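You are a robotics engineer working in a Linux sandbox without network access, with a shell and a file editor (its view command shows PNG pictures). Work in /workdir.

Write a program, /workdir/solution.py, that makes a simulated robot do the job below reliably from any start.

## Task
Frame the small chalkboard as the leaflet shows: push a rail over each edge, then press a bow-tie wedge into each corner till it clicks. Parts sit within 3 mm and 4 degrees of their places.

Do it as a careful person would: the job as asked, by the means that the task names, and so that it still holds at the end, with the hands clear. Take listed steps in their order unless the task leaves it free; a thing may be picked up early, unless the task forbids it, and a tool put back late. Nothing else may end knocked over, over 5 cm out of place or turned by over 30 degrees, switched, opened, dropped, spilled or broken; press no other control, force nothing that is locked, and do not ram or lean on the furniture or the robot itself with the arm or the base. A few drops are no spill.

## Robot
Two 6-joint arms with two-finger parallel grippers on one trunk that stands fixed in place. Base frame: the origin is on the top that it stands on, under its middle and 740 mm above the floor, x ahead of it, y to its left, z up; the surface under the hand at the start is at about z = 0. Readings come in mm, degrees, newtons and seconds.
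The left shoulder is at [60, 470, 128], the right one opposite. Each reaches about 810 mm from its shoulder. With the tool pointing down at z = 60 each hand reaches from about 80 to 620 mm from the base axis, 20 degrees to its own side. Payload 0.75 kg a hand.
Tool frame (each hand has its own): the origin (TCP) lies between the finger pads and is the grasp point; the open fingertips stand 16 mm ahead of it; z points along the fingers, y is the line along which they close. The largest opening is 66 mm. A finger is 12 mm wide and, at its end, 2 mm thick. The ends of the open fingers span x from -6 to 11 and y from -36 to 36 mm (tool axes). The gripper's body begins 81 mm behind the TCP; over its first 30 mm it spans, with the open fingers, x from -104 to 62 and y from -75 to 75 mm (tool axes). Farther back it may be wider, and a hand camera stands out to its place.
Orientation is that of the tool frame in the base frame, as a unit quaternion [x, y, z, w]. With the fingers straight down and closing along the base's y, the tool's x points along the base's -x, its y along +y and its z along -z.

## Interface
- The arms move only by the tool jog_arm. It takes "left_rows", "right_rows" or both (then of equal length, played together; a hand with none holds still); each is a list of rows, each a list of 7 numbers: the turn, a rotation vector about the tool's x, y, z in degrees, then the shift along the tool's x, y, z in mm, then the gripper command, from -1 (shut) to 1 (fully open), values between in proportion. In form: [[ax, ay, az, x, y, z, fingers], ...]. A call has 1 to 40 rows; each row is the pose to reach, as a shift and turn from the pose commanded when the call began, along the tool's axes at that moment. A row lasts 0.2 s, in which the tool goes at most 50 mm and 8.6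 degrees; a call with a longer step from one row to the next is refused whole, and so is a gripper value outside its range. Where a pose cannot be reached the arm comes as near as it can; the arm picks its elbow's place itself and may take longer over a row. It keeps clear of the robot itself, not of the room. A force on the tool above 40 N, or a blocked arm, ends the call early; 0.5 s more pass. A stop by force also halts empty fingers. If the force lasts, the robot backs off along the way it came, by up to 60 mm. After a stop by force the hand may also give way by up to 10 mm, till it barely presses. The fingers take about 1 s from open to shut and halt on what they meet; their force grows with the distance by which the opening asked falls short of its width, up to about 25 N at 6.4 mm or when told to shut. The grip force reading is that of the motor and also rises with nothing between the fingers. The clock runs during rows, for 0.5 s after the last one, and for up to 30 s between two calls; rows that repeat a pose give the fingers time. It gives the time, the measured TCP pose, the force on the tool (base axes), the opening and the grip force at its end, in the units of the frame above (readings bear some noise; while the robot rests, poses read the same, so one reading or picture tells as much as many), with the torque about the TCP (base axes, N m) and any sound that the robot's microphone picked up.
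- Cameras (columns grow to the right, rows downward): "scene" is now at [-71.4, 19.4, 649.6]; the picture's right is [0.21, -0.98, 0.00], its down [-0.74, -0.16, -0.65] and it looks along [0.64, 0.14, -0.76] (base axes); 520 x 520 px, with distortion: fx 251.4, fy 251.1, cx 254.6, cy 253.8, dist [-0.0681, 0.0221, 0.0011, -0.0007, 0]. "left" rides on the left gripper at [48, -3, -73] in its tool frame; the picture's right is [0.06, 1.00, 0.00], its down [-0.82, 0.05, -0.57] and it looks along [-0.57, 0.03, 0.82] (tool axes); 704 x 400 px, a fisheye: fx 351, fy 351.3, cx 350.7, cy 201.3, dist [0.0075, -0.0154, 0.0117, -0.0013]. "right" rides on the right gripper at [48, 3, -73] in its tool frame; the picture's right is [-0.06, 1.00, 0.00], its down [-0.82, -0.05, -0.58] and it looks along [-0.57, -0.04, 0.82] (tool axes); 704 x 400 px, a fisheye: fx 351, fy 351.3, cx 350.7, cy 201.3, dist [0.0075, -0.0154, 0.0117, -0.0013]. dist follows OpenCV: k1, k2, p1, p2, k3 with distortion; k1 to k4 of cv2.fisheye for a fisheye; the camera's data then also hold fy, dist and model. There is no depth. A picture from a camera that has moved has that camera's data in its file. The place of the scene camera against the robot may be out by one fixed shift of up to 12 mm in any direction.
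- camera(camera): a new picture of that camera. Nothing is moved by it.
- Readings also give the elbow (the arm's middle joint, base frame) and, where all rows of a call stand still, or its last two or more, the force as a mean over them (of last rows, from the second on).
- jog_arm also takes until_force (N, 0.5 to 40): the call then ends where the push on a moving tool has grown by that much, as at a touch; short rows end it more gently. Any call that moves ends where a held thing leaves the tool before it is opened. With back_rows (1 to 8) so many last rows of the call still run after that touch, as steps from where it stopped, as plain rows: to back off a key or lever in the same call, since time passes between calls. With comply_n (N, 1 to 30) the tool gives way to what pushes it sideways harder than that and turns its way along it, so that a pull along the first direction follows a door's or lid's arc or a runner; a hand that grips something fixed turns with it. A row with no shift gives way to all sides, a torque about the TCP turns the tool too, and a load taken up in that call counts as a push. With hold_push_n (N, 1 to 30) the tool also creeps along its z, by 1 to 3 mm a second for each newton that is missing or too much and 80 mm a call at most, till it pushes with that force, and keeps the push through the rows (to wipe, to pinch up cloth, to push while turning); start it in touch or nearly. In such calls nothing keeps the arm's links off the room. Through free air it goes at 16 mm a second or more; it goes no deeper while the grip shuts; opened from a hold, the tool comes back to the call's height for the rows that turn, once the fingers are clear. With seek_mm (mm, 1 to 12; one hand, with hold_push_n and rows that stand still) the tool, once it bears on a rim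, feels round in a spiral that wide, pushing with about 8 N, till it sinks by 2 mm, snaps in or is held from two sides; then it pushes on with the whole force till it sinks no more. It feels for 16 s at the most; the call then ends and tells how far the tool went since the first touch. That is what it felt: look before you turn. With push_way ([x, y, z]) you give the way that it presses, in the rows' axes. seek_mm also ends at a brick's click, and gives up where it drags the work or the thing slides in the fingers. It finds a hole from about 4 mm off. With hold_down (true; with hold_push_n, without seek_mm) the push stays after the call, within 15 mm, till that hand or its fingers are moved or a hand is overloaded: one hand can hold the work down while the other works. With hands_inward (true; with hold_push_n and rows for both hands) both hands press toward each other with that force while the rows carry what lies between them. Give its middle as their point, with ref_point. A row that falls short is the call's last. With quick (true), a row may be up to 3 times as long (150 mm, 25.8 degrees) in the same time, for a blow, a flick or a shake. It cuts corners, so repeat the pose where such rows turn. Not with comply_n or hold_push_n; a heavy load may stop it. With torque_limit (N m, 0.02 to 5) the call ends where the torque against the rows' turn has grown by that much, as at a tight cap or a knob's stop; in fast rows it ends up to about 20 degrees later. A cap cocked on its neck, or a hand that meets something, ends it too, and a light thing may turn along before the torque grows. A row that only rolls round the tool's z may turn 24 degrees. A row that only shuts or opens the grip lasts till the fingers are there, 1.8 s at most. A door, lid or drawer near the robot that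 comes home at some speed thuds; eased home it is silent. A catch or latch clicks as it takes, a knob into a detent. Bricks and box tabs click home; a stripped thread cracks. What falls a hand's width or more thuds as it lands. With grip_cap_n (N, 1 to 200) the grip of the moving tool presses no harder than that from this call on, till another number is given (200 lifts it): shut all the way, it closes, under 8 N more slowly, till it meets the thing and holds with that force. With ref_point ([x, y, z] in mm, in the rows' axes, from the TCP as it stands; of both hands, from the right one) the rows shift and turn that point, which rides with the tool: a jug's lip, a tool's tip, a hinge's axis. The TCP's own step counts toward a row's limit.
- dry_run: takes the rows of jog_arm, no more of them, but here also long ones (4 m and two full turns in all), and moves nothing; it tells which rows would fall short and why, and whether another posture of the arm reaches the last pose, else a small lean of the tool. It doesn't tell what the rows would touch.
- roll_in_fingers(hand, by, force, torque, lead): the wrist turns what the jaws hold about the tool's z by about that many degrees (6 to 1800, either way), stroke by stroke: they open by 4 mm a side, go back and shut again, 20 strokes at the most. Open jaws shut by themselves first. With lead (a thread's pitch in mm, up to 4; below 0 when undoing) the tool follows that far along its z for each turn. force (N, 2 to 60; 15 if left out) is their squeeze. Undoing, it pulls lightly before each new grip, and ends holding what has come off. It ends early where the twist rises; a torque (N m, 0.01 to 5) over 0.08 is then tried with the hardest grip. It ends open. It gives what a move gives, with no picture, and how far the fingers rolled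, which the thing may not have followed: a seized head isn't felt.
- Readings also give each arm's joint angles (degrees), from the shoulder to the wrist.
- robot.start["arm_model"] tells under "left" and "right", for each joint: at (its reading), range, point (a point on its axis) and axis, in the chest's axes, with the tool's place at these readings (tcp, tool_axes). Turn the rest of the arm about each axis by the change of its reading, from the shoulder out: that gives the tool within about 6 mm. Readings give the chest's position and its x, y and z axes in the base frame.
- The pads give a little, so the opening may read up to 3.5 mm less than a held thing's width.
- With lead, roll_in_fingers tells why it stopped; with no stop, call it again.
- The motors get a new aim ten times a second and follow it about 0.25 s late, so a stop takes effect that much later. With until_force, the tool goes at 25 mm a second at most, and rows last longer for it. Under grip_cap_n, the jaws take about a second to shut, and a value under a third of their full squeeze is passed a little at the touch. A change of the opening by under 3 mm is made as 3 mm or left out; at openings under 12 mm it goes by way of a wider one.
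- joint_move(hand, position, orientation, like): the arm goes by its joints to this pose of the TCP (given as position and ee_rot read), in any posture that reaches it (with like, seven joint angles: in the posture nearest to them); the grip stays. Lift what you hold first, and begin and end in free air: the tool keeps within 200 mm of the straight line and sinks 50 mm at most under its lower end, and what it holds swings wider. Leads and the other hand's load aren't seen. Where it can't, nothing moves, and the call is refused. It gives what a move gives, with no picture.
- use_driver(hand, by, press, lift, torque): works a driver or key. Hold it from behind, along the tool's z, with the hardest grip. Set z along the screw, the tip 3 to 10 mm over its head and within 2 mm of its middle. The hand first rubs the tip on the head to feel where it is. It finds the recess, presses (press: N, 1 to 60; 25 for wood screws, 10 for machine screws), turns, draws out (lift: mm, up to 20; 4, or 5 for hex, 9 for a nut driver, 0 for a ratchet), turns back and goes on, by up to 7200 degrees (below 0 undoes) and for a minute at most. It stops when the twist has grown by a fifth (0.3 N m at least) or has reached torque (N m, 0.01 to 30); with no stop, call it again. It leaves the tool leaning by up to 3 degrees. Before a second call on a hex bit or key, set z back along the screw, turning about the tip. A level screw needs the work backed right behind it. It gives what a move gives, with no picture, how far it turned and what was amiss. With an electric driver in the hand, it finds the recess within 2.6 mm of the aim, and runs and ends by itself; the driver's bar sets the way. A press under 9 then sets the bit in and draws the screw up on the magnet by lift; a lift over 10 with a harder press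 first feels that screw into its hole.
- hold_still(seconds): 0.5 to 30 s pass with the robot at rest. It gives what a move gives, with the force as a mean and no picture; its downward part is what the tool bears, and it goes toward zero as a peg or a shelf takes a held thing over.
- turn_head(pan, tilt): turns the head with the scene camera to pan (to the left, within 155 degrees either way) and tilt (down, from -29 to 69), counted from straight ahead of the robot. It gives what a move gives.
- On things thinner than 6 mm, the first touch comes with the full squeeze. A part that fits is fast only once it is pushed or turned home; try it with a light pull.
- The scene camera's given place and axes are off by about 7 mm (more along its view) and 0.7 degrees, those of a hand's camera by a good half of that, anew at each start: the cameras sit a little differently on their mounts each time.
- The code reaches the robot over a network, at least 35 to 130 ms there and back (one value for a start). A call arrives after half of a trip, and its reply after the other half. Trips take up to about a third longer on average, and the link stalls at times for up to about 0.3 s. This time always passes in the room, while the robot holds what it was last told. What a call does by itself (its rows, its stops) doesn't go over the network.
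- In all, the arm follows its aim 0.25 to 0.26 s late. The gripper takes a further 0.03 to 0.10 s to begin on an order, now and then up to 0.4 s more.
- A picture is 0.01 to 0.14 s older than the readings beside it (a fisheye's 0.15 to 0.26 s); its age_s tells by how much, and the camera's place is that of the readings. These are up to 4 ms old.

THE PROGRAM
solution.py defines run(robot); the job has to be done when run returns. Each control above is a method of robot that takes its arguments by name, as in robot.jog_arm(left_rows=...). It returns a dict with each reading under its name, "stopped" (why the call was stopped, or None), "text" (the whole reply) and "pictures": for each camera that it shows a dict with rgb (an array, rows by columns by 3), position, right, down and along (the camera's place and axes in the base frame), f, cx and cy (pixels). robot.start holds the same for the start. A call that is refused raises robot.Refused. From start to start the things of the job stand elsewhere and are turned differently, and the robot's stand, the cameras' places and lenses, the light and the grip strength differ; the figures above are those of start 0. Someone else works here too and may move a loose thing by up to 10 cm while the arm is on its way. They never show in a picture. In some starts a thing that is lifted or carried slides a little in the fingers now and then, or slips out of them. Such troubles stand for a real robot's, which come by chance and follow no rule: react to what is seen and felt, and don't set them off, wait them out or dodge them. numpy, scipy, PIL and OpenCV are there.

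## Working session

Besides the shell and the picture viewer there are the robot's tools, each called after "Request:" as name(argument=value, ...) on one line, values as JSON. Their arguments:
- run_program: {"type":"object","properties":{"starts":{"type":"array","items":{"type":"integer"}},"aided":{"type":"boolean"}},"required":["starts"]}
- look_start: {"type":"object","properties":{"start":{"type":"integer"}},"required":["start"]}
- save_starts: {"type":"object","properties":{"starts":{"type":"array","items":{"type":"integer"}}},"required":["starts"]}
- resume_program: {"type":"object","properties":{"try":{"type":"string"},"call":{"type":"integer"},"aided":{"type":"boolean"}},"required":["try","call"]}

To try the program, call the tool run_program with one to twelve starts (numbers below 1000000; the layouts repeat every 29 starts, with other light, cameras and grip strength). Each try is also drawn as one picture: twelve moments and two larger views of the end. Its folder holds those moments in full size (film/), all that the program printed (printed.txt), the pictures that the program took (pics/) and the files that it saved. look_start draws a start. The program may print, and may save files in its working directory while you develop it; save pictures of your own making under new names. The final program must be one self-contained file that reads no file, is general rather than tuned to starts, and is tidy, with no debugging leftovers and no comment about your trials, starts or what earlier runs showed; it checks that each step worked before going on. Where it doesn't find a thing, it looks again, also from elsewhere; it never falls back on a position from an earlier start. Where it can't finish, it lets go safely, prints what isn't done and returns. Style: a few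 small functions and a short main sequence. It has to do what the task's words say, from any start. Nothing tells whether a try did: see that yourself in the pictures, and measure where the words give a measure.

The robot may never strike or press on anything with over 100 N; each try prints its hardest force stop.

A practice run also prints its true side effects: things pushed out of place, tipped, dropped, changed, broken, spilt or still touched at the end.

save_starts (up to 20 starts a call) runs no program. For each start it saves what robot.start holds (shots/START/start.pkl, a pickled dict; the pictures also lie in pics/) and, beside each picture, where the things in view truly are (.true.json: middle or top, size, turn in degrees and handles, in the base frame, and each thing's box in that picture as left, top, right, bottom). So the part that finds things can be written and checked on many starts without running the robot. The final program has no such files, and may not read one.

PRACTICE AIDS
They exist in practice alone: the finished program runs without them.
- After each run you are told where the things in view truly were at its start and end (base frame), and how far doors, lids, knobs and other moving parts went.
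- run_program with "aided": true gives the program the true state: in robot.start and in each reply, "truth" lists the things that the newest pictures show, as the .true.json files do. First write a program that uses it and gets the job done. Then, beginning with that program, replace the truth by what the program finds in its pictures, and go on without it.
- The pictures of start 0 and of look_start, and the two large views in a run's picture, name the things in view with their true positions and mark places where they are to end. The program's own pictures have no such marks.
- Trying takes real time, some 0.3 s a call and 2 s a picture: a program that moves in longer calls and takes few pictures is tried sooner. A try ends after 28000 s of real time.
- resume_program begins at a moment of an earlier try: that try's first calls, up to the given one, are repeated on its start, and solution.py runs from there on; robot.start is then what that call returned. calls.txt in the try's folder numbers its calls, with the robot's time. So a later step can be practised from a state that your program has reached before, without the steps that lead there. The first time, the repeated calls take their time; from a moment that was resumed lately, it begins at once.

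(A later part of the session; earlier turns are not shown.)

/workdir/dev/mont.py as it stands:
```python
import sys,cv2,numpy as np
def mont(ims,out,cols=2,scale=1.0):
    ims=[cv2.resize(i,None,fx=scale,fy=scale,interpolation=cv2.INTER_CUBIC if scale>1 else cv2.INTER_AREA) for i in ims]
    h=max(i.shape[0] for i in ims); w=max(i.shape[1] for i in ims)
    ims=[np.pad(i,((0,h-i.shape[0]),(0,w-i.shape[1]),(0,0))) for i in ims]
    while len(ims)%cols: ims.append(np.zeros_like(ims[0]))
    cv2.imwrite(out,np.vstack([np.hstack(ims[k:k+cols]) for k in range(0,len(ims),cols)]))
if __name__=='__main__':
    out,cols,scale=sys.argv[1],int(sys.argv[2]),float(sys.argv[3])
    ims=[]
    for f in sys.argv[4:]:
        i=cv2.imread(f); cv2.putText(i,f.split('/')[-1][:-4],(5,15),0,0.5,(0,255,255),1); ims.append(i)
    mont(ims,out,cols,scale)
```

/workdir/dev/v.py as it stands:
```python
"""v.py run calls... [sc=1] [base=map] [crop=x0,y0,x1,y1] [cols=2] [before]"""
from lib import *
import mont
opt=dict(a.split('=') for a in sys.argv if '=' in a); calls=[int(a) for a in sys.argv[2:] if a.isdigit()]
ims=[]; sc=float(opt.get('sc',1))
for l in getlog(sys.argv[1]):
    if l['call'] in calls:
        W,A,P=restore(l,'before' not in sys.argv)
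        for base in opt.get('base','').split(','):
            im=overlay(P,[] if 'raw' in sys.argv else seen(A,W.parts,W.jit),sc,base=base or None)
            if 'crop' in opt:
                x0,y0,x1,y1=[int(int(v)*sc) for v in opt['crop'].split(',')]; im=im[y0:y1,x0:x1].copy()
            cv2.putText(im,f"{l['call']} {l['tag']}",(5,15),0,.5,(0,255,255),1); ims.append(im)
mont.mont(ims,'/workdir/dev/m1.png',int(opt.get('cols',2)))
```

Request:
run_program(starts=[6,10,11,12,13,14,15,16])

```text
start 6: the program ran to its end; ended at 1152 s after 682 calls; force stops 0; side effects: none; picture: runs/043_start6/film.png
truly, at the start (base frame, mm): grooved frame rail middle [363.0, 394.0, 11.0], turned -15.0 degrees; grooved frame rail middle [259.0, -80.0, 11.0], turned 168.0 degrees; grooved frame rail middle [207.0, -194.0, 11.0], turned 14.0 degrees; grooved frame rail middle [206.0, 300.0, 11.0], turned 0.0 degrees; bow-tie wedge middle [405.0, 510.0, 7.0], turned 38.0 degrees; bow-tie wedge middle [349.0, 265.0, 7.0], turned 173.0 degrees; bow-tie wedge middle [486.0, -160.0, 7.0], turned 76.0 degrees; bow-tie wedge middle [352.0, -3.0, 7.0], turned 0.0 degrees; pumpkin leaflet middle [519.0, -535.0, 133.0], turned -90.0 degrees; pumpkin rib middle [330.0, -349.0, 67.0], turned 90.0 degrees; pumpkin rib middle [265.0, -349.0, 67.0], turned 90.0 degrees; slotted oak stand middle [265.0, -535.0, 64.0], turned -90.0 degrees; pumpkin rib middle [200.0, -349.0, 67.0], turned 90.0 degrees; frame leaflet middle [504.0, 115.0, 133.0], turned -89.0 degrees; small lettered chalkboard middle [260.0, 125.0, 8.0], turned -90.0 degrees; mug middle [535.0, 685.0, 48.0], turned 60.0 degrees
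truly, at the end (base frame, mm): grooved frame rail middle [257.0, 215.0, 11.0], turned -180.0 degrees; grooved frame rail middle [258.0, 30.0, 11.0], turned 0.0 degrees; grooved frame rail middle [165.0, 122.0, 11.0], turned -90.0 degrees; grooved frame rail middle [350.0, 123.0, 11.0], turned 90.0 degrees; bow-tie wedge middle [168.0, 32.0, 20.0], turned -90.0 degrees; bow-tie wedge middle [348.0, 33.0, 20.0], turned -180.0 degrees; bow-tie wedge middle [167.0, 212.0, 20.0], turned 1.0 degrees; bow-tie wedge middle [347.0, 213.0, 20.0], turned 91.0 degrees; pumpkin rib middle [265.0, -349.0, 67.0], turned 90.0 degrees; pumpkin rib middle [200.0, -349.0, 67.0], turned 90.0 degrees; pumpkin rib middle [330.0, -349.0, 67.0], turned 90.0 degrees; slotted oak stand middle [265.0, -535.0, 64.0], turned -90.0 degrees; lantern roof middle [185.0, 672.0, 34.0], turned -88.0 degrees; pumpkin leaflet middle [519.0, -535.0, 133.0], turned -90.0 degrees; grooved corner post middle [280.0, 800.0, 70.0], turned 90.0 degrees; grooved corner post middle [210.0, 800.0, 70.0], turned 0.0 degrees
The chalkboard is framed.
cpu 33.644162327 calls 682 pics 101

start 10: the program ran to its end; ended at 984 s after 556 calls; force stops 0; side effects: none; picture: runs/043_start10/film.png
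truly, at the start (base frame, mm): grooved frame rail middle [349.0, 372.0, 11.0], turned 179.0 degrees; grooved frame rail middle [318.0, -7.0, 11.0], turned 8.0 degrees; grooved frame rail middle [267.0, -128.0, 11.0], turned 21.0 degrees; grooved frame rail middle [291.0, 273.0, 11.0], turned 176.0 degrees; bow-tie wedge middle [310.0, 448.0, 7.0], turned 104.0 degrees; bow-tie wedge middle [549.0, 482.0, 7.0], turned 7.0 degrees; bow-tie wedge middle [468.0, -190.0, 7.0], turned 50.0 degrees; bow-tie wedge middle [277.0, -222.0, 7.0], turned 29.0 degrees; small lettered chalkboard middle [360.0, 125.0, 8.0], turned -90.0 degrees; pumpkin rib middle [300.0, -349.0, 67.0], turned 90.0 degrees; frame leaflet middle [619.0, 125.0, 133.0], turned -90.0 degrees; pumpkin rib middle [365.0, -349.0, 67.0], turned 90.0 degrees; pumpkin rib middle [430.0, -349.0, 67.0], turned 90.0 degrees; lantern roof middle [285.0, 672.0, 34.0], turned -88.0 degrees
truly, at the end (base frame, mm): grooved frame rail middle [360.0, 218.0, 11.0], turned 180.0 degrees; grooved frame rail middle [268.0, 126.0, 11.0], turned -90.0 degrees; grooved frame rail middle [361.0, 34.0, 11.0], turned 0.0 degrees; grooved frame rail middle [453.0, 125.0, 11.0], turned 90.0 degrees; bow-tie wedge middle [271.0, 36.0, 20.0], turned -90.0 degrees; bow-tie wedge middle [451.0, 36.0, 20.0], turned 0.0 degrees; bow-tie wedge middle [450.0, 215.0, 20.0], turned 90.0 degrees; bow-tie wedge middle [270.0, 216.0, 20.0], turned 180.0 degrees; pumpkin rib middle [300.0, -349.0, 67.0], turned 90.0 degrees; pumpkin rib middle [365.0, -349.0, 67.0], turned 90.0 degrees; pumpkin rib middle [430.0, -349.0, 67.0], turned 90.0 degrees; slotted oak stand middle [365.0, -535.0, 64.0], turned -90.0 degrees; lantern roof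 middle [285.0, 672.0, 34.0], turned -88.0 degrees; carrying ring middle [150.0, 730.0, 24.0], turned -60.0 degrees; grooved corner post middle [310.0, 800.0, 70.0], turned 0.0 degrees; grooved corner post middle [380.0, 800.0, 70.0], turned 90.0 degrees
The chalkboard is framed.
cpu 28.571267745 calls 556 pics 83

start 11: the program ran to its end; ended at 1230 s after 711 calls; force stops 0; side effects: none; picture: runs/043_start11/film.png
truly, at the start (base frame, mm): grooved frame rail middle [280.0, 339.0, 11.0], turned -173.0 degrees; grooved frame rail middle [303.0, -33.0, 11.0], turned 163.0 degrees; grooved frame rail middle [359.0, -126.0, 11.0], turned -1.0 degrees; grooved frame rail middle [267.0, 268.0, 11.0], turned 1.0 degrees; bow-tie wedge middle [293.0, 425.0, 7.0], turned -18.0 degrees; bow-tie wedge middle [222.0, 422.0, 7.0], turned -142.0 degrees; bow-tie wedge middle [134.0, -201.0, 7.0], turned 55.0 degrees; bow-tie wedge middle [420.0, -200.0, 7.0], turned -12.0 degrees; small lettered chalkboard middle [360.0, 125.0, 8.0], turned -90.0 degrees; frame leaflet middle [594.0, 114.0, 133.0], turned -87.0 degrees; pumpkin rib middle [300.0, -349.0, 67.0], turned 90.0 degrees; pumpkin rib middle [365.0, -349.0, 67.0], turned 90.0 degrees; pumpkin rib middle [430.0, -349.0, 67.0], turned 90.0 degrees
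truly, at the end (base frame, mm): grooved frame rail middle [358.0, 226.0, 11.0], turned 179.0 degrees; grooved frame rail middle [265.0, 135.0, 11.0], turned -90.0 degrees; grooved frame rail middle [357.0, 42.0, 11.0], turned -1.0 degrees; grooved frame rail middle [450.0, 133.0, 11.0], turned 90.0 degrees; bow-tie wedge middle [267.0, 45.0, 20.0], turned -90.0 degrees; bow-tie wedge middle [447.0, 42.0, 20.0], turned 179.0 degrees; bow-tie wedge middle [268.0, 225.0, 20.0], turned 179.0 degrees; bow-tie wedge middle [448.0, 223.0, 20.0], turned 89.0 degrees; pumpkin rib middle [300.0, -349.0, 67.0], turned 90.0 degrees; pumpkin rib middle [365.0, -349.0, 67.0], turned 90.0 degrees; pumpkin rib middle [430.0, -349.0, 67.0], turned 90.0 degrees; slotted oak stand middle [365.0, -535.0, 64.0], turned -90.0 degrees; lantern roof middle [285.0, 672.0, 34.0], turned -88.0 degrees; carrying ring middle [150.0, 730.0, 24.0], turned -60.0 degrees; grooved corner post middle [310.0, 800.0, 70.0], turned 0.0 degrees; grooved corner post middle [380.0, 800.0, 70.0], turned 90.0 degrees
The chalkboard is framed.
cpu 38.841943299 calls 711 pics 115

start 12: the program ran to its end; ended at 957 s after 578 calls; force stops 0; side effects: none; picture: runs/043_start12/film.png
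truly, at the start (base frame, mm): grooved frame rail middle [331.0, 423.0, 11.0], turned 174.0 degrees; grooved frame rail middle [309.0, -3.0, 11.0], turned 3.0 degrees; grooved frame rail middle [428.0, -98.0, 11.0], turned -11.0 degrees; grooved frame rail middle [142.0, 240.0, 11.0], turned -148.0 degrees; bow-tie wedge middle [279.0, 495.0, 7.0], turned 14.0 degrees; bow-tie wedge middle [525.0, 480.0, 7.0], turned 123.0 degrees; bow-tie wedge middle [508.0, -205.0, 7.0], turned 7.0 degrees; bow-tie wedge middle [343.0, -247.0, 7.0], turned -158.0 degrees; pumpkin rib middle [365.0, -349.0, 67.0], turned 90.0 degrees; pumpkin rib middle [430.0, -349.0, 67.0], turned 90.0 degrees; slotted oak stand middle [365.0, -535.0, 64.0], turned -90.0 degrees; pumpkin rib middle [300.0, -349.0, 67.0], turned 90.0 degrees; pumpkin leaflet middle [619.0, -535.0, 133.0], turned -90.0 degrees; small lettered chalkboard middle [360.0, 125.0, 8.0], turned -90.0 degrees; frame leaflet middle [609.0, 182.0, 133.0], turned -94.0 degrees; lantern roof middle [285.0, 672.0, 34.0], turned -88.0 degrees
truly, at the end (base frame, mm): grooved frame rail middle [358.0, 216.0, 11.0], turned -179.0 degrees; grooved frame rail middle [267.0, 123.0, 11.0], turned -89.0 degrees; grooved frame rail middle [361.0, 32.0, 11.0], turned 1.0 degrees; grooved frame rail middle [451.0, 125.0, 11.0], turned 91.0 degrees; bow-tie wedge middle [270.0, 33.0, 20.0], turned -89.0 degrees; bow-tie wedge middle [451.0, 35.0, 20.0], turned 1.0 degrees; bow-tie wedge middle [448.0, 215.0, 20.0], turned 91.0 degrees; bow-tie wedge middle [268.0, 213.0, 20.0], turned 1.0 degrees; pumpkin rib middle [300.0, -349.0, 67.0], turned 90.0 degrees; pumpkin rib middle [365.0, -349.0, 67.0], turned 90.0 degrees; pumpkin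 rib middle [430.0, -349.0, 67.0], turned 90.0 degrees; slotted oak stand middle [365.0, -535.0, 64.0], turned -90.0 degrees; lantern roof middle [285.0, 672.0, 34.0], turned -88.0 degrees; carrying ring middle [150.0, 730.0, 24.0], turned -60.0 degrees; grooved corner post middle [310.0, 800.0, 70.0], turned 0.0 degrees; grooved corner post middle [380.0, 800.0, 70.0], turned 90.0 degrees
The chalkboard is framed.
cpu 33.821909244 calls 578 pics 87

start 13: the program ran to its end; ended at 1692 s after 915 calls; force stops 0; side effects: none; picture: runs/043_start13/film.png
truly, at the start (base frame, mm): grooved frame rail middle [313.0, 392.0, 11.0], turned -167.0 degrees; grooved frame rail middle [315.0, -24.0, 11.0], turned 161.0 degrees; grooved frame rail middle [446.0, -115.0, 11.0], turned -1.0 degrees; grooved frame rail middle [249.0, 302.0, 11.0], turned 175.0 degrees; bow-tie wedge middle [182.0, 140.0, 7.0], turned 0.0 degrees; bow-tie wedge middle [483.0, 462.0, 7.0], turned -104.0 degrees; bow-tie wedge middle [287.0, -139.0, 7.0], turned 161.0 degrees; bow-tie wedge middle [380.0, -205.0, 7.0], turned 177.0 degrees; small lettered chalkboard middle [360.0, 125.0, 8.0], turned -90.0 degrees; frame leaflet middle [586.0, 185.0, 133.0], turned -90.0 degrees; pumpkin rib middle [365.0, -349.0, 67.0], turned 90.0 degrees; pumpkin rib middle [300.0, -349.0, 67.0], turned 90.0 degrees; pumpkin rib middle [430.0, -349.0, 67.0], turned 90.0 degrees
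truly, at the end (base frame, mm): grooved frame rail middle [366.0, 217.0, 11.0], turned 179.0 degrees; grooved frame rail middle [273.0, 126.0, 11.0], turned -91.0 degrees; grooved frame rail middle [364.0, 33.0, 11.0], turned -1.0 degrees; grooved frame rail middle [457.0, 124.0, 11.0], turned 89.0 degrees; bow-tie wedge middle [454.0, 34.0, 20.0], turned -1.0 degrees; bow-tie wedge middle [274.0, 36.0, 20.0], turned 89.0 degrees; bow-tie wedge middle [456.0, 214.0, 20.0], turned -91.0 degrees; bow-tie wedge middle [276.0, 217.0, 20.0], turned -1.0 degrees; pumpkin rib middle [300.0, -349.0, 67.0], turned 90.0 degrees; pumpkin rib middle [365.0, -349.0, 67.0], turned 90.0 degrees; pumpkin rib middle [430.0, -349.0, 67.0], turned 90.0 degrees; slotted oak stand middle [365.0, -535.0, 64.0], turned -90.0 degrees; lantern roof middle [285.0, 672.0, 34.0], turned -88.0 degrees; carrying ring middle [150.0, 730.0, 24.0], turned -60.0 degrees; grooved corner post middle [310.0, 800.0, 70.0], turned 0.0 degrees; grooved corner post middle [380.0, 800.0, 70.0], turned 90.0 degrees
The chalkboard is framed.
cpu 36.731112072 calls 915 pics 119

start 14: the program ran to its end; ended at 628 s after 398 calls; force stops 0; side effects: none; picture: runs/043_start14/film.png
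truly, at the start (base frame, mm): grooved frame rail middle [300.0, 372.0, 11.0], turned -176.0 degrees; grooved frame rail middle [373.0, -46.0, 11.0], turned 2.0 degrees; grooved frame rail middle [284.0, -119.0, 11.0], turned -2.0 degrees; grooved frame rail middle [298.0, 282.0, 11.0], turned 177.0 degrees; bow-tie wedge middle [468.0, 353.0, 7.0], turned 3.0 degrees; bow-tie wedge middle [191.0, 451.0, 7.0], turned -97.0 degrees; bow-tie wedge middle [507.0, -139.0, 7.0], turned 157.0 degrees; bow-tie wedge middle [361.0, -235.0, 7.0], turned 22.0 degrees; small lettered chalkboard middle [360.0, 125.0, 8.0], turned -90.0 degrees; pumpkin rib middle [300.0, -349.0, 67.0], turned 90.0 degrees; frame leaflet middle [602.0, 119.0, 133.0], turned -89.0 degrees; pumpkin rib middle [365.0, -349.0, 67.0], turned 90.0 degrees; pumpkin rib middle [430.0, -349.0, 67.0], turned 90.0 degrees
truly, at the end (base frame, mm): grooved frame rail middle [361.0, 221.0, 11.0], turned 180.0 degrees; grooved frame rail middle [361.0, 36.0, 11.0], turned 1.0 degrees; grooved frame rail middle [268.0, 127.0, 11.0], turned -90.0 degrees; grooved frame rail middle [453.0, 129.0, 11.0], turned 90.0 degrees; bow-tie wedge middle [270.0, 37.0, 20.0], turned -90.0 degrees; bow-tie wedge middle [191.0, 451.0, 7.0], turned -97.0 degrees; bow-tie wedge middle [507.0, -139.0, 7.0], turned 157.0 degrees; bow-tie wedge middle [361.0, -235.0, 7.0], turned 22.0 degrees; pumpkin rib middle [300.0, -349.0, 67.0], turned 90.0 degrees; pumpkin rib middle [365.0, -349.0, 67.0], turned 90.0 degrees; pumpkin rib middle [430.0, -349.0, 67.0], turned 90.0 degrees; slotted oak stand middle [365.0, -535.0, 64.0], turned -90.0 degrees; lantern roof middle [285.0, 672.0, 34.0], turned -88.0 degrees; carrying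 ring middle [150.0, 730.0, 24.0], turned -60.0 degrees; grooved corner post middle [310.0, 800.0, 70.0], turned 0.0 degrees; grooved corner post middle [380.0, 800.0, 70.0], turned 90.0 degrees
Gave up: a part is out of reach. Not done: press in wedge 2, press in wedge 3, press in wedge 4
cpu 28.933339104 calls 398 pics 64

start 15: the program ran to its end; ended at 470 s after 242 calls; force stops 0; side effects: none; picture: runs/043_start15/film.png
truly, at the start (base frame, mm): grooved frame rail middle [292.0, 434.0, 11.0], turned 0.0 degrees; grooved frame rail middle [133.0, 138.0, 11.0], turned 79.0 degrees; grooved frame rail middle [185.0, -77.0, 11.0], turned -27.0 degrees; grooved frame rail middle [276.0, 352.0, 11.0], turned 170.0 degrees; bow-tie wedge middle [367.0, 559.0, 7.0], turned 114.0 degrees; bow-tie wedge middle [197.0, 513.0, 7.0], turned -101.0 degrees; bow-tie wedge middle [460.0, -121.0, 7.0], turned 63.0 degrees; bow-tie wedge middle [374.0, 22.0, 7.0], turned 145.0 degrees; slotted oak stand middle [315.0, -485.0, 64.0], turned -90.0 degrees; pumpkin leaflet middle [569.0, -485.0, 133.0], turned -90.0 degrees; pumpkin rib middle [380.0, -299.0, 67.0], turned 90.0 degrees; pumpkin rib middle [315.0, -299.0, 67.0], turned 90.0 degrees; pumpkin rib middle [250.0, -299.0, 67.0], turned 90.0 degrees; small lettered chalkboard middle [310.0, 175.0, 8.0], turned -90.0 degrees; frame leaflet middle [542.0, 194.0, 133.0], turned -92.0 degrees
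truly, at the end (base frame, mm): grooved frame rail middle [292.0, 434.0, 11.0], turned 0.0 degrees; grooved frame rail middle [180.0, 176.0, 11.0], turned -90.0 degrees; grooved frame rail middle [185.0, -77.0, 11.0], turned -27.0 degrees; grooved frame rail middle [276.0, 352.0, 11.0], turned 170.0 degrees; bow-tie wedge middle [367.0, 559.0, 7.0], turned 114.0 degrees; bow-tie wedge middle [197.0, 513.0, 7.0], turned -101.0 degrees; bow-tie wedge middle [460.0, -121.0, 7.0], turned 63.0 degrees; bow-tie wedge middle [187.0, -14.0, 7.0], turned 134.0 degrees; pumpkin rib middle [250.0, -299.0, 67.0], turned 90.0 degrees; pumpkin rib middle [315.0, -299.0, 67.0], turned 90.0 degrees; pumpkin rib middle [380.0, -299.0, 67.0], turned 90.0 degrees; slotted oak stand middle [315.0, -485.0, 64.0], turned -90.0 degrees; lantern roof middle [235.0, 722.0, 34.0], turned -88.0 degrees; pumpkin leaflet middle [569.0, -485.0, 133.0], turned -90.0 degrees; small lettered chalkboard middle [310.0, 175.0, 8.0], turned -90.0 degrees; grooved corner post middle [260.0, 850.0, 70.0], turned 0.0 degrees
Gave up: a part is not where it was. Not done: push on rail 2, push on rail 3, push on rail 4, press in wedge 1, press in wedge 2, press in wedge 3, press in wedge 4
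cpu 45.85310684 calls 242 pics 50

start 16: the program ran to its end; ended at 824 s after 485 calls; force stops 0; side effects: none; picture: runs/043_start16/film.png
truly, at the start (base frame, mm): grooved frame rail middle [360.0, 380.0, 11.0], turned 180.0 degrees; grooved frame rail middle [323.0, -18.0, 11.0], turned 174.0 degrees; grooved frame rail middle [381.0, -121.0, 11.0], turned -10.0 degrees; grooved frame rail middle [380.0, 288.0, 11.0], turned -21.0 degrees; bow-tie wedge middle [203.0, 447.0, 7.0], turned 95.0 degrees; bow-tie wedge middle [424.0, 476.0, 7.0], turned -82.0 degrees; bow-tie wedge middle [296.0, -222.0, 7.0], turned -122.0 degrees; bow-tie wedge middle [566.0, -127.0, 7.0], turned -173.0 degrees; small lettered chalkboard middle [360.0, 125.0, 8.0], turned -90.0 degrees; pumpkin rib middle [300.0, -349.0, 67.0], turned 90.0 degrees; pumpkin rib middle [365.0, -349.0, 67.0], turned 90.0 degrees; pumpkin rib middle [430.0, -349.0, 67.0], turned 90.0 degrees; frame leaflet middle [611.0, 119.0, 133.0], turned -89.0 degrees
truly, at the end (base frame, mm): grooved frame rail middle [362.0, 218.0, 11.0], turned -180.0 degrees; grooved frame rail middle [270.0, 126.0, 11.0], turned -90.0 degrees; grooved frame rail middle [362.0, 34.0, 11.0], turned 0.0 degrees; grooved frame rail middle [455.0, 126.0, 11.0], turned 90.0 degrees; bow-tie wedge middle [203.0, 447.0, 7.0], turned 95.0 degrees; bow-tie wedge middle [424.0, 476.0, 7.0], turned -82.0 degrees; bow-tie wedge middle [296.0, -222.0, 7.0], turned -122.0 degrees; bow-tie wedge middle [566.0, -127.0, 7.0], turned -173.0 degrees; pumpkin rib middle [300.0, -349.0, 67.0], turned 90.0 degrees; pumpkin rib middle [365.0, -349.0, 67.0], turned 90.0 degrees; pumpkin rib middle [430.0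, -349.0, 67.0], turned 90.0 degrees; slotted oak stand middle [365.0, -535.0, 64.0], turned -90.0 degrees; lantern roof middle [285.0, 672.0, 34.0], turned -88.0 degrees; carrying ring middle [150.0, 730.0, 24.0], turned -60.0 degrees; grooved corner post middle [310.0, 800.0, 70.0], turned 0.0 degrees; grooved corner post middle [380.0, 800.0, 70.0], turned 90.0 degrees
Gave up: the fingers met something beside a part. Not done: press in wedge 1, press in wedge 2, press in wedge 3, press in wedge 4
cpu 34.080492291 calls 485 pics 81
```

```bash
cd /workdir; python dev/sum.py 43 | cut -c1-420
```

```text
== 043_start10 The chalkboard is framed. | cpu 28.571267745 calls 556 pics 83
  24 r270: ste | 74 r0: R ste | 144 r90: ste | 194 r180: ste 
  246 w270: (-1.2 -0.5) slid2 (-0.9 -0.4) sink2.7s snapF18 
  317 w0: (0.1 0.0) (0.1 0.0) sink3.4 snapF25 
  382 w90: (-0.7 -0.4) det det R slid2 (-0.8 -0.3) sink2.5s snapF11 
  468 w180: (-0.3 -0.7) det R slid2 slid2 (-0.2 -0.8) sink1.9 snapF6
== 043_start11 The chalkboard is framed. | cpu 38.841943299 calls 711 pics 115
  24 r270: det ste | 89 r0: R ste | 150 r90: det ste | 199 r180: [222 look a part is not where it was] loc lay loc | 272 r180: ste 
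  319 w270: 
  319 r270: ste | 341 r0: ste (1.4 6.6) slid3 (1.8 6.9) sink3.0 snapF12 
  424 w0: (-0.4 7.1) ste (-1.3 -0.3) (-1.4 -0.3) sink6.4s snapF16 
  522 w90: (-0.4 1.6) ste (0.1 0.3) det R slid5 slid2 (0.3 0.5) sink2.6 snapF8 
  624 w180: (0.2 0.4) det R slid2 slid2 (0.3 0.4) sink3.2 snapF11
== 043_start12 The chalkboard is framed. | cpu 33.821909244 calls 578 pics 87
  24 r270: ste | 67 r0: R ste | 123 r90: ste | 169 r180: [177 look a part is not where it was] | 178 r180: ste 
  231 w270: (-1.2 -0.5) slid3 slid4 (-0.9 -0.5) sink2.3s snapF27 
  303 w0: (-1.3 -0.3) (-1.2 -0.3) sink1.2ssss snapF27 
  378 w90: (-3.4 0.1) ste (-0.2 -1.1) ste (0.0 0.3) det R slid4 slid2 (0.4 0.3) sink2.7 snapF15 
  497 w180: (0.1 0.2) det R slid3 slid2 (0.2 0.2) sink1.9 snapF12
== 043_start13 The chalkboard is framed. | cpu 36.731112072 calls 915 pics 119
  24 r270: ste | 86 r0: R ste | 150 r90: det ste | 204 r180: ste 
  252 w270: (-3.9 -0.2) ste (-1.7 1.3) ste (-0.0 -0.3) slid2 (0.3 -0.4) sink3.1s snapF12 
  359 w0: (-0.7 -1.4) ste (-0.8 0.0) slid2 (-0.7 0.1) sink3.8 snapF22 
  449 w90: (-1.9 -0.3) ste (-0.4 -0.5) (-0.3 -0.5) sink-1.7s (-0.6 -0.8) sink-1.6s (-1.2 -0.6) sink-1.5sss (-1.1 -0.8) sink-1.5ss (-1.3 -1.2) sink0.8ss [642 insert a wedge does not go into its socket] loc 
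  661 w90: (0.4 0.2) (0.0 0.2) sink-1.3ss (-0.3 0.0) sink3.8s snapF13 
  761 w180: (-6.4 1.7) ste (-2.7 -2.0) ste (-0.9 0.4) det R slid3 (-0.8 0.3) sink3.1s snapF15
== 043_start14 Gave up: a part is out of reach. Not done: press in wedge 2, press in wedge 3, press in wedge 4 | cpu 28.933339104 calls 398 pics 64
  24 r270: R ste | 83 r0: R ste | 134 r90: slid2 ste | 179 r180: ste 
  229 w270: (-0.8 -0.6) (-0.6 -0.6) sink2.8 snapF17 
  292 w0: (-0.3 0.1) #306 ['left hand out of reach, approached as far as the arm can: ; #307 ['left hand out of reach, approached as far as the arm can: ; #308 ['left hand out of reach, approached as far as the arm can: ; #309 ['left hand out of reach, approached as far as the arm can: ; [309 grasp the left hand does not get where it is to go] 
  312 w0: (-0.2 -0.1) [323 easiest a part is out of reach] 
  324 w0: (-0.4 0.0) [336 easiest a part is out of reach] 
  337 w0: (-0.3 -0.0) [348 easiest a part is out of reach] 
  349 w0: (-0.3 0.0) [361 easiest a part is out of reach] 
  362 w0: (-0.3 0.0) [373 easiest a part is out of reach] 
  374 w0: (-0.2 -0.1) [385 easiest a part is out of reach] 
  386 w0: (-0.3 0.0) [397 easiest a part is out of reach]
== 043_start15 Gave up: a part is not where it was. Not done: push on rail 2, push on rail 3, push on rail 4, press in wedge 1, press in wedge 2, press in wedge 3, press in wedge 4 | cpu 45.85310684 calls 242 pics 50
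  24 r270: ste | 77 r0: det det slid3 [110 look a part is not where it was] | 112 r0: [119 look a part is not where it was] loc loc | 151 r0: [159 look a part is not where it was] | 160 r0: [167 look a part is not where it was] loc loc | 188 r0: [196 look a part is not where it was] | 197 r0: [204 look a part is not where it was] loc loc | 225 r0: [233 look a part is not where it was] | 234 r0: [241 look a part is no
== 043_start16 Gave up: the fingers met something beside a part. Not done: press in wedge 1, press in wedge 2, press in wedge 3, press in wedge 4 | cpu 34.080492291 calls 485 pics 81
  24 r270: ste | 78 r0: R ste [116 look a part is not where it was] | 117 r0: R ste | 177 r90: ste | 229 r180: ste 
  276 w270: (-1.9 -0.6) ste (-0.2 -0.1) #316 ['left hand out of reach, approached as far as the arm can: ; #317 ['left hand out of reach, approached as far as the arm can: ; #318 ['left hand out of reach, approached as far as the arm can: ; [318 grasp the fingers met something beside a part] 
  320 w270: (-0.1 -0.1) #340 ['left hand out of reach, approached as far as the arm can: ; #341 ['left hand out of reach, approached as far as the arm can: ; #342 ['left hand out of reach, approached as far as the arm can: ; [342 grasp the fingers met something beside a part] 
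  344 w270: (-0.2 -0.1) #362 ['left hand out of reach, approached as far as the arm can: ; #363 ['left hand out of reach, approached as far as the arm can: ; #364 ['left hand out of reach, approached as far as the arm can: ; [364 grasp the fingers met something beside a part] 
  366 w270: (-0.2 -0.1) #384 ['left hand out of reach, approached as far as the arm can: ; #385 ['left hand out of reach, approached as far as the arm can: ; #386 ['left hand out of reach, approached as far as the arm can: ; [386 grasp the fingers met something beside a part] 
  388 w270: (-0.1 -0.1) #411 ['left hand out of reach, approached as far as the arm can: ; #412 ['left hand out of reach, approached as far as the arm can: ; #413 ['left hand out of reach, approached as far as the arm can: ; [413 grasp the fingers met something beside a part] 
  415 w270: (-0.1 -0.1) #435 ['left hand out of reach, approached as far as the arm can: ; #436 ['left hand out of reach, approached as far as the arm can: ; #437 ['left hand out of reach, approached as far as the arm can: ; [437 grasp the fingers met something beside a part] 
  439 w270: (-0.2 -0.1) #459 ['left hand out of reach, approached as far as the arm can: ; #460 ['left hand out of reach, approached as far as the arm can: ; #461 ['left hand out of reach, approached as far as the arm can: ; [461 grasp the fingers met something beside a part] 
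  463 w270: (-0.1 -0.1) #481 ['left hand out of reach, approached as far as the arm can: ; #482 ['left hand out of reach, approached as far as the arm can: ; #483 ['left hand out of reach, approached as far as the arm can: ; [483 grasp the fingers met something beside a part]
== 043_start6 The chalkboard is framed. | cpu 33.644162327 calls 682 pics 101
  24 r270: R ste | 90 r0: det R R ste | 161 r90: det slid2 ste | 231 r180: slid2 ste 
  276 w270: (-1.7 1.0) ste (-0.2 -1.1) ste (0.0 -0.1) slid4 (0.3 -0.1) sink3.3 snapF16 
  381 w0: (-1.8 -1.2) ste (-2.0 -1.3) ste (0.1 -0.6) slid2 (0.4 -0.6) sink2.5s snapF11 
  493 w90: (-0.3 -0.7) (0.3 -0.8) sink2.4 snapF20 
  568 w180: (-0.4 -0.1) det R slid2 (-0.1 -0.2) sink1.8 snapF14
```

```bash
cd /workdir; awk '$1>=296 && $1<=324' runs/043_start14/trace.txt | cut -c1-260; echo; awk '$1>=303 && $1<=320' runs/043_start16/trace.txt | cut -c1-260; sed -n '306,308p;315,323p' runs/043_start14/calls.txt | cut -c1-400; cat runs/043_start14/calls.txt | head -5 | cut -c1-300
```

```text
296         gaps [-1.27 -0.11 -0.57] [-0.3   0.08  0.84] [-0.49 -0.56  0.32] [-3.03 -1.12 -0.58] share 1.00
296    survey 
299      board 0.53 [9. 3.] 0.5
299     -> B[360.1  123.87  -0.45] R[267.85 123.55 -90.32] R[360.34  31.13   0.25] R[453.51 123.66  89.42] R[361.73 217.05 179.1 ] W[269.65  33.71 -44.89] W[ 363. -235.   60.] W[ 507. -142.   24.] W[192. 443. 120.] 0.5s
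299    fetch  W[192. 443. 120.] ([450.46  33.61  44.84] [450.46  33.61 224.84]) 16 (left)
299      easiest <28> W[192. 443. 120.] 16
302       -> (left [-0.   -3.99 24.  ]y90l30s0 [450.46  33.61 224.84]) 0.0s
304      look left W[192. 443. 120.]
305        measure True [0.99 1.  ] W[192.99 447.09 128.38] jit 0.13 0.03
305       -> True 0.2s
305      grasp left [196.12 449.56  24.  ] y-142l30s0 28
306          #  ['left hand out of reach, approached as far as the arm can: ro']
306        . move True z 44.0 miss [3.59 0.81 5.63] [-0.34 -0.44 -1.79] F [ 3.  -0.3  0.6]
307          #  ['left hand out of reach, approached as far as the arm can: ro']
307        . move True z 44.0 miss [3.39 0.71 5.43] [-0.33 -0.44 -1.79] F [2.7 0.1 1.9]
308          #  ['left hand out of reach, approached as far as the arm can: ro']
308        . move True z 44.0 miss [3.19 0.71 5.31] [-0.38 -0.31 -1.76] F [3.2 0.1 1.1]
309          #  ['left hand out of reach, approached as far as the arm can: ro']
309        . move True z 44.0 miss [2.98 0.9  5.1 ] [-0.28 -0.27 -1.79] F [2.4 0.3 2.3]
309        !! grasp Trouble('the left hand does not get where it is to go')
309      !! fetch Trouble('the left hand does not get where it is to go')
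309    !! fit_wedge Trouble('the left hand does not get where it is to go')
309  let_go right
309  let_go left
312  fit_wedge  0
312    close_corner  0
316         gaps [ 0.09 -0.53  0.  ] [-0.24 -0.05  0.28] [-0.24 -0.21  0.03] [-1.88 -0.43 -0.31] share 1.00
316    survey 
319      board 0.53 [9. 3.] 0.4
319     -> B[360.72 123.98  -0.4 ] R[268.29 123.63 -90.26] R[360.19  31.66  -0.26] R[453.19 123.44  89.46] R[361.74 216.37 179.43] W[269.63  33.42 -44.88] W[ 363. -235.   60.] W[ 507. -142.   24.] W[192.96 447.09 128.38] 0.6s
319    fetch  W[192.96 447.09 128.38] ([450.27  33.36  44.6 ] [450.27  33.36 224.6 ]) 16 (left)
319      easiest <28> W[192.96 447.09 128.38] 16
323        !! easiest Trouble('a part is out of reach')
323      !! fetch Trouble('a part is out of reach')
323    !! fit_wedge Trouble('a part is out of reach')
323  let_go right
323  let_go left
324  fit_wedge  0
324    close_corner  0

305      board 0.54 [9. 3.] 0.3
305     -> B[365.96 121.89  -0.26] R[273.64 122.22 -90.22] R[365.51  30.23   0.04] R[459.8  121.25  89.62] R[366.78 213.91 179.69] W[ 300. -226.   96.] W[210. 443. 132.] W[ 570. -133.   48.] W[432. 470. 132.] 0.6s
305    fetch  W[210. 443. 132.] ([275.4   32.19 -45.09] [275.4   32.19 134.91]) 16 (left)
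305      easiest <28> W[210. 443. 132.] 16
311       -> (left [-0.   -1.34 23.9 ]y90l20s0 [275.4   32.19 -45.09]) 0.0s
313      look left W[210. 443. 132.]
314        measure True [1. 1.] W[208.16 445.33 139.4 ] jit 0.35 0.17
314       -> True 0.2s
314      grasp left [209.03 446.34  23.9 ] y-131l20s0 28
315        . move True z 43.9 miss [-0.56 -0.47 -0.18] [-0.39  0.25 -0.05] F [ 1.3  1.1 -0.2]
316          #  ['left hand out of reach, approached as far as the arm can: ro']
316        . move True z 23.9 miss [ 0.76 -0.13 18.51] [-0.24 -0.18 -0.13] F [ 1.7 -0.1  2.1]
317          #  ['left hand out of reach, approached as far as the arm can: ro']
317        . move True z 23.9 miss [ 0.35 -0.43 18.31] [-0.29 -0.07 -0.14] F [0.2 0.6 2.3]
318          #  ['left hand out of reach, approached as far as the arm can: ro']
318        . move True z 23.9 miss [-0.15 -0.32 18.12] [-0.29 -0.07 -0.14] F [0.4 0.4 2.5]
318        !! grasp Trouble('the fingers met something beside a part')
318      !! fetch Trouble('the fingers met something beside a part')
318    !! fit_wedge Trouble('the fingers met something beside a part')
318  let_go right
318  let_go left
320  fit_wedge  270
320    close_corner  270
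306 491.1 s jog_arm
307 491.9 s jog_arm
308 492.6 s jog_arm
315 512.5 s jog_arm
316 512.5 s camera
317 518.7 s jog_arm
318 519.7 s turn_head
319 519.8 s camera
320 520.4 s dry_run
321 520.5 s dry_run
322 520.5 s dry_run
323 520.6 s dry_run
1 5.2 s jog_arm
2 9.4 s jog_arm
3 10.4 s turn_head
4 10.5 s camera
5 12.4 s jog_arm
```

```bash
cd /workdir; awk '$1>=77 && $1<=160' runs/043_start15/trace.txt | cut -c1-260
```

```text
 77        measure True [0.86 0.97] R[192.12 177.44 -89.  ] jit 0.07 0.03 [-0.27  0.88  0.1 ]
 77       -> True 0.1s
 77  SNAP 77
 77  fit_rail  0
 77    lay_rail  0
 77      survey 
 80        board 0.68 [0. 0.] -0.9
 80       -> B[283.23 178.61   0.9 ] R[192.12 177.44 -89.  ] R[168. -76. 333.] R[156. 176. 270.] R[252. 359. 171.] W[ 441. -115.  108.] W[354.  29.  12.] W[168. 518. 120.] W[336. 563. 156.] 3.2s
 80      fetch  W[354.  29.  12.] () 0 ()
 80        detours  W[354.  29.  12.] () 0
 80         -> <28> 0.0s
 80        easiest <28> W[354.  29.  12.] 0
 82         -> (left [ 0.   4.  21.9]y90l0s0 [198 -12   0]) 0.0s
 84        look left W[354.  29.  12.]
 85          measure False [0.31 0.  ] W[354.  29.  12.] jit 0.11 0.06
 85          measure False [0.39 0.13] W[375.   21.5  42. ] jit 0.11 0.06
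 85          measure False [0.38 0.03] W[367.57  14.81  42.  ] jit 0.11 0.05
 85          measure True [0.65 0.69] W[386.95  27.11  11.04] jit 0.09 0.05
 85         -> False 0.5s
 85        detours  W[386.95  27.11  11.04] () 0
 85         -> <3864> 1.6s
 85        easiest <3864> W[386.95  27.11  11.04] 0
 87         -> (left [ 0.    8.85 21.16]y90l-20s0 [198 -12   0]) 0.0s
 89        look left W[386.95  27.11  11.04]
 90          measure True [0.8  0.97] W[386.99  26.99  10.99] jit 0.28 0.08
 90         -> True 0.1s
 90        grasp left [385.3   35.68  21.16] y101l-20s0 28
 91          . move True z 41.2 miss [ 1.39 -0.72  2.13] [-0.19 -0.16  0.22] F [ 0.6 -2.3  0.4]
 92          . move True z 21.2 miss [-0.16  0.69 -0.18] [ 0.16 -0.04  0.13] F [ 0.5 -0.8  2.9]
 96        load [1.02 1.  ] [-0.47  0.14  3.16 -0.03 -0.76  0.09] w 26.9
 96        carry left [198 -12   0] 0
 98          load [1. 1.] [-0.59  0.11  1.26 -0.05 -0.43  0.11] w 26.9
 98        set_down left [198.04  -1.09  22.08] y90l-21s-0
 99          . move True z 49.1 miss [ 1.98 -1.42  2.14] [-0.14 -0.45 -0.03] F [ 1.3 -2.9  0. ]
100          . move True z 49.1 miss [-0.15  0.42 -0.99] [ 0.08  0.09 -0.11] F [ 0.3 -0.1 -1.4]
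101          . move True z 21.1 miss [ 0.96 -0.81  0.78] [-0.19 -0.31  0.16] F [ 0.2 -0.1  2.6]
101          release left
103        look left W[199.11 -12.88   0.16]
104          measure True [0.92 0.92] W[199.91 -12.38  -0.13] jit 0.07 0.02
104         -> True 0.1s
104      fetch  R[156. 176. 270.] ([284.89  72.62   0.9 ]) 0 (left right)
104        easiest <28> R[156. 176. 270.] 0
107         -> (left [-4.   0.  22.9]y180l0s0 [284.89  72.62   0.9 ]) 0.0s
109        look left R[156. 176. 270.]
110          measure False [0.42 0.  ] R[156. 176. 270.] jit 0.16 0.06
110          measure False [0.3 0. ] R[166.5 183.5 258. ] jit 0.16 0.04
110          measure False [0.28 0.  ] R[168.58 193.28 258.  ] jit 0.16 0.05
110          measure False [0.51 0.  ] R[164.42 173.72 258.  ] jit 0.17 0.05
110          !! look Trouble('a part is not where it was')
110        !! fetch Trouble('a part is not where it was')
110      !! lay_rail Trouble('a part is not where it was')
110    !! fit_rail Trouble('a part is not where it was')
110  let_go right
110  let_go left
112  fit_rail  0
112    lay_rail  0
112      survey 
114        board 0.67 [0. 0.] -1.0
114       -> B[282.41 180.43   1.04] R[190.99 178.17 -89.48] R[168. -76. 333.] R[156. 176. 270.] R[252. 359. 171.] W[ 441. -115.  108.] W[162. -13.   0.] W[168. 518. 120.] W[336. 563. 156.] 3.0s
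114      fetch  R[156. 176. 270.] ([284.34  74.44   1.04]) 0 (left right)
114        easiest <28> R[156. 176. 270.] 0
116         -> (left [ 4.   0.  22.9]y0l0s0 [284.34  74.44   1.04]) 0.0s
118        look left R[156. 176. 270.]
119          measure False [0.45 0.  ] R[156. 176. 270.] jit 0.12 0.05
119          measure False [0.41 0.  ] R[166.5 170.  282. ] jit 0.10 0.04
119          measure False [0.42 0.  ] R[164.42 179.78 282.  ] jit 0.11 0.04
119          measure False [0.24 0.  ] R[168.58 160.22 282.  ] jit 0.04 0.01
119          !! look Trouble('a part is not where it was')
119        !! fetch Trouble('a part is not where it was')
119      !! lay_rail Trouble('a part is not where it was')
119    !! fit_rail Trouble('a part is not where it was')
119  let_go right
119  let_go left
120  recover 
120    locate left R[156. 176. 270.]
124      measure True [0.89 0.12] B[282.57 179.47   1.13] jit 0.06 0.05
127      measure True [0.9  0.43] B[283.91 179.65   1.16] jit 0.13 0.07
131      measure True [0.87 0.38] B[283.92 179.71   1.11] jit 0.12 0.09
131     -> None 1.4s
132    calibrate right
137      measure True [0.77 0.36] B[282.07 179.12   0.72] jit 0.02 0.02 [-2.19  0.27 -0.79  3.02 -0.17 -3.82  1.98 -0.46]
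140      measure True [0.81 0.33] B[280.69 177.     0.57] jit 0.05 0.12 [-1.27 -0.56  0.68  1.55 -1.03 -2.16  2.96  2.08]
143      measure True [0.68 0.24] B[280.14 177.23   0.47] jit 0.13 0.06 [-0.91 -0.28  0.29  1.21 -0.83 -1.68  3.51  1.3 ]
143    locate right R[156. 176. 270.]
147      measure True [0.78 0.23] B[279.07 177.08   0.32] jit 0.17 0.13
150      measure True [0.84 0.22] B[278.92 177.02   0.27] jit 0.13 0.06
151     -> None 0.9s
151  fit_rail  0
151    lay_rail  0
151      survey 
154        board 0.68 [-3.  0.] -0.3
154       -> B[278.92 177.02   0.27] R[187.8  177.66 -89.77] R[156. -76. 333.] R[150. 176. 270.] R[243. 356. 168.] W[162. -13.   0.] W[ 429. -118.  108.] W[168. 518. 120.] W[336. 563. 156.] 3.0s
154      fetch  R[150. 176. 270.] ([279.43  71.02   0.27]) 0 (left right)
154        easiest <28> R[150. 176. 270.] 0
156         -> (left [ 4.   0.  22.9]y0l0s0 [279.43  71.02   0.27]) 0.0s
158        look left R[150. 176. 270.]
159          measure False [0.44 0.  ] R[150. 176. 270.] jit 0.44 0.15
159          measure False [0.41 0.  ] R[163.5 171.5 282. ] jit 0.39 0.12
159          measure False [0.45 0.  ] R[161.42 181.28 282.  ] jit 0.43 0.14
159          measure False [0.28 0.  ] R[165.58 161.72 282.  ] jit 0.38 0.11
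159          !! look Trouble('a part is not where it was')
159        !! fetch Trouble('a part is not where it was')
159      !! lay_rail Trouble('a part is not where it was')
159    !! fit_rail Trouble('a part is not where it was')
159  let_go right
159  let_go left
160  fit_rail  0
160    lay_rail  0
160      survey 
```

```bash
cd /workdir; awk '$1<=26' runs/043_start15/trace.txt | cut -c1-200; ls runs/043_start15/pics | head -12; cd dev; python v.py 43/15 $(seq 5 24) cols=3 sc=0.9
```

```text
  4  measure True [0.97 0.95] B[288.53 185.74   0.43] jit 0.00 0.00
  4  calibrate left
  9    measure True [0.54 0.18] B[286.03 185.81   0.71] jit 0.01 0.00 [-0.39  0.52 -0.83  0.18 -0.41 -2.18  0.74  0.02]
 12    measure True [0.59 0.2 ] B[286.27 182.9    0.83] jit 0.04 0.01 [-1.23 -0.4  -0.05  1.16 -1.43 -3.11  0.64  0.94]
 15    measure False [0.45 0.18] B[286.27 182.9    0.83] jit 0.04 0.01 [-1.23 -0.4  -0.05  1.16 -1.43 -3.11  0.64  0.94]
 18    measure False [0.47 0.07] B[286.27 182.9    0.83] jit 0.03 0.01 [-1.23 -0.4  -0.05  1.16 -1.43 -3.11  0.64  0.94]
 21    measure True [0.54 0.17] B[286.89 180.58   0.92] jit 0.07 0.01 [-1.54 -0.46  0.11  1.61 -2.01 -3.46  0.44  1.67]
 24    measure True [0.55 0.1 ] B[286.78 180.57   0.92] jit 0.05 0.02 [-1.59 -0.46  0.14  1.68 -2.06 -3.53  0.47  1.67]
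 24  SNAP 24
 24  fit_rail  270
 24    lay_rail  270
 24      survey 
000_left.json
000_left.png
000_right.json
000_right.png
000_scene.json
000_scene.png
005_scene.json
005_scene.png
007_left.json
007_left.png
011_left.json
011_left.png
```

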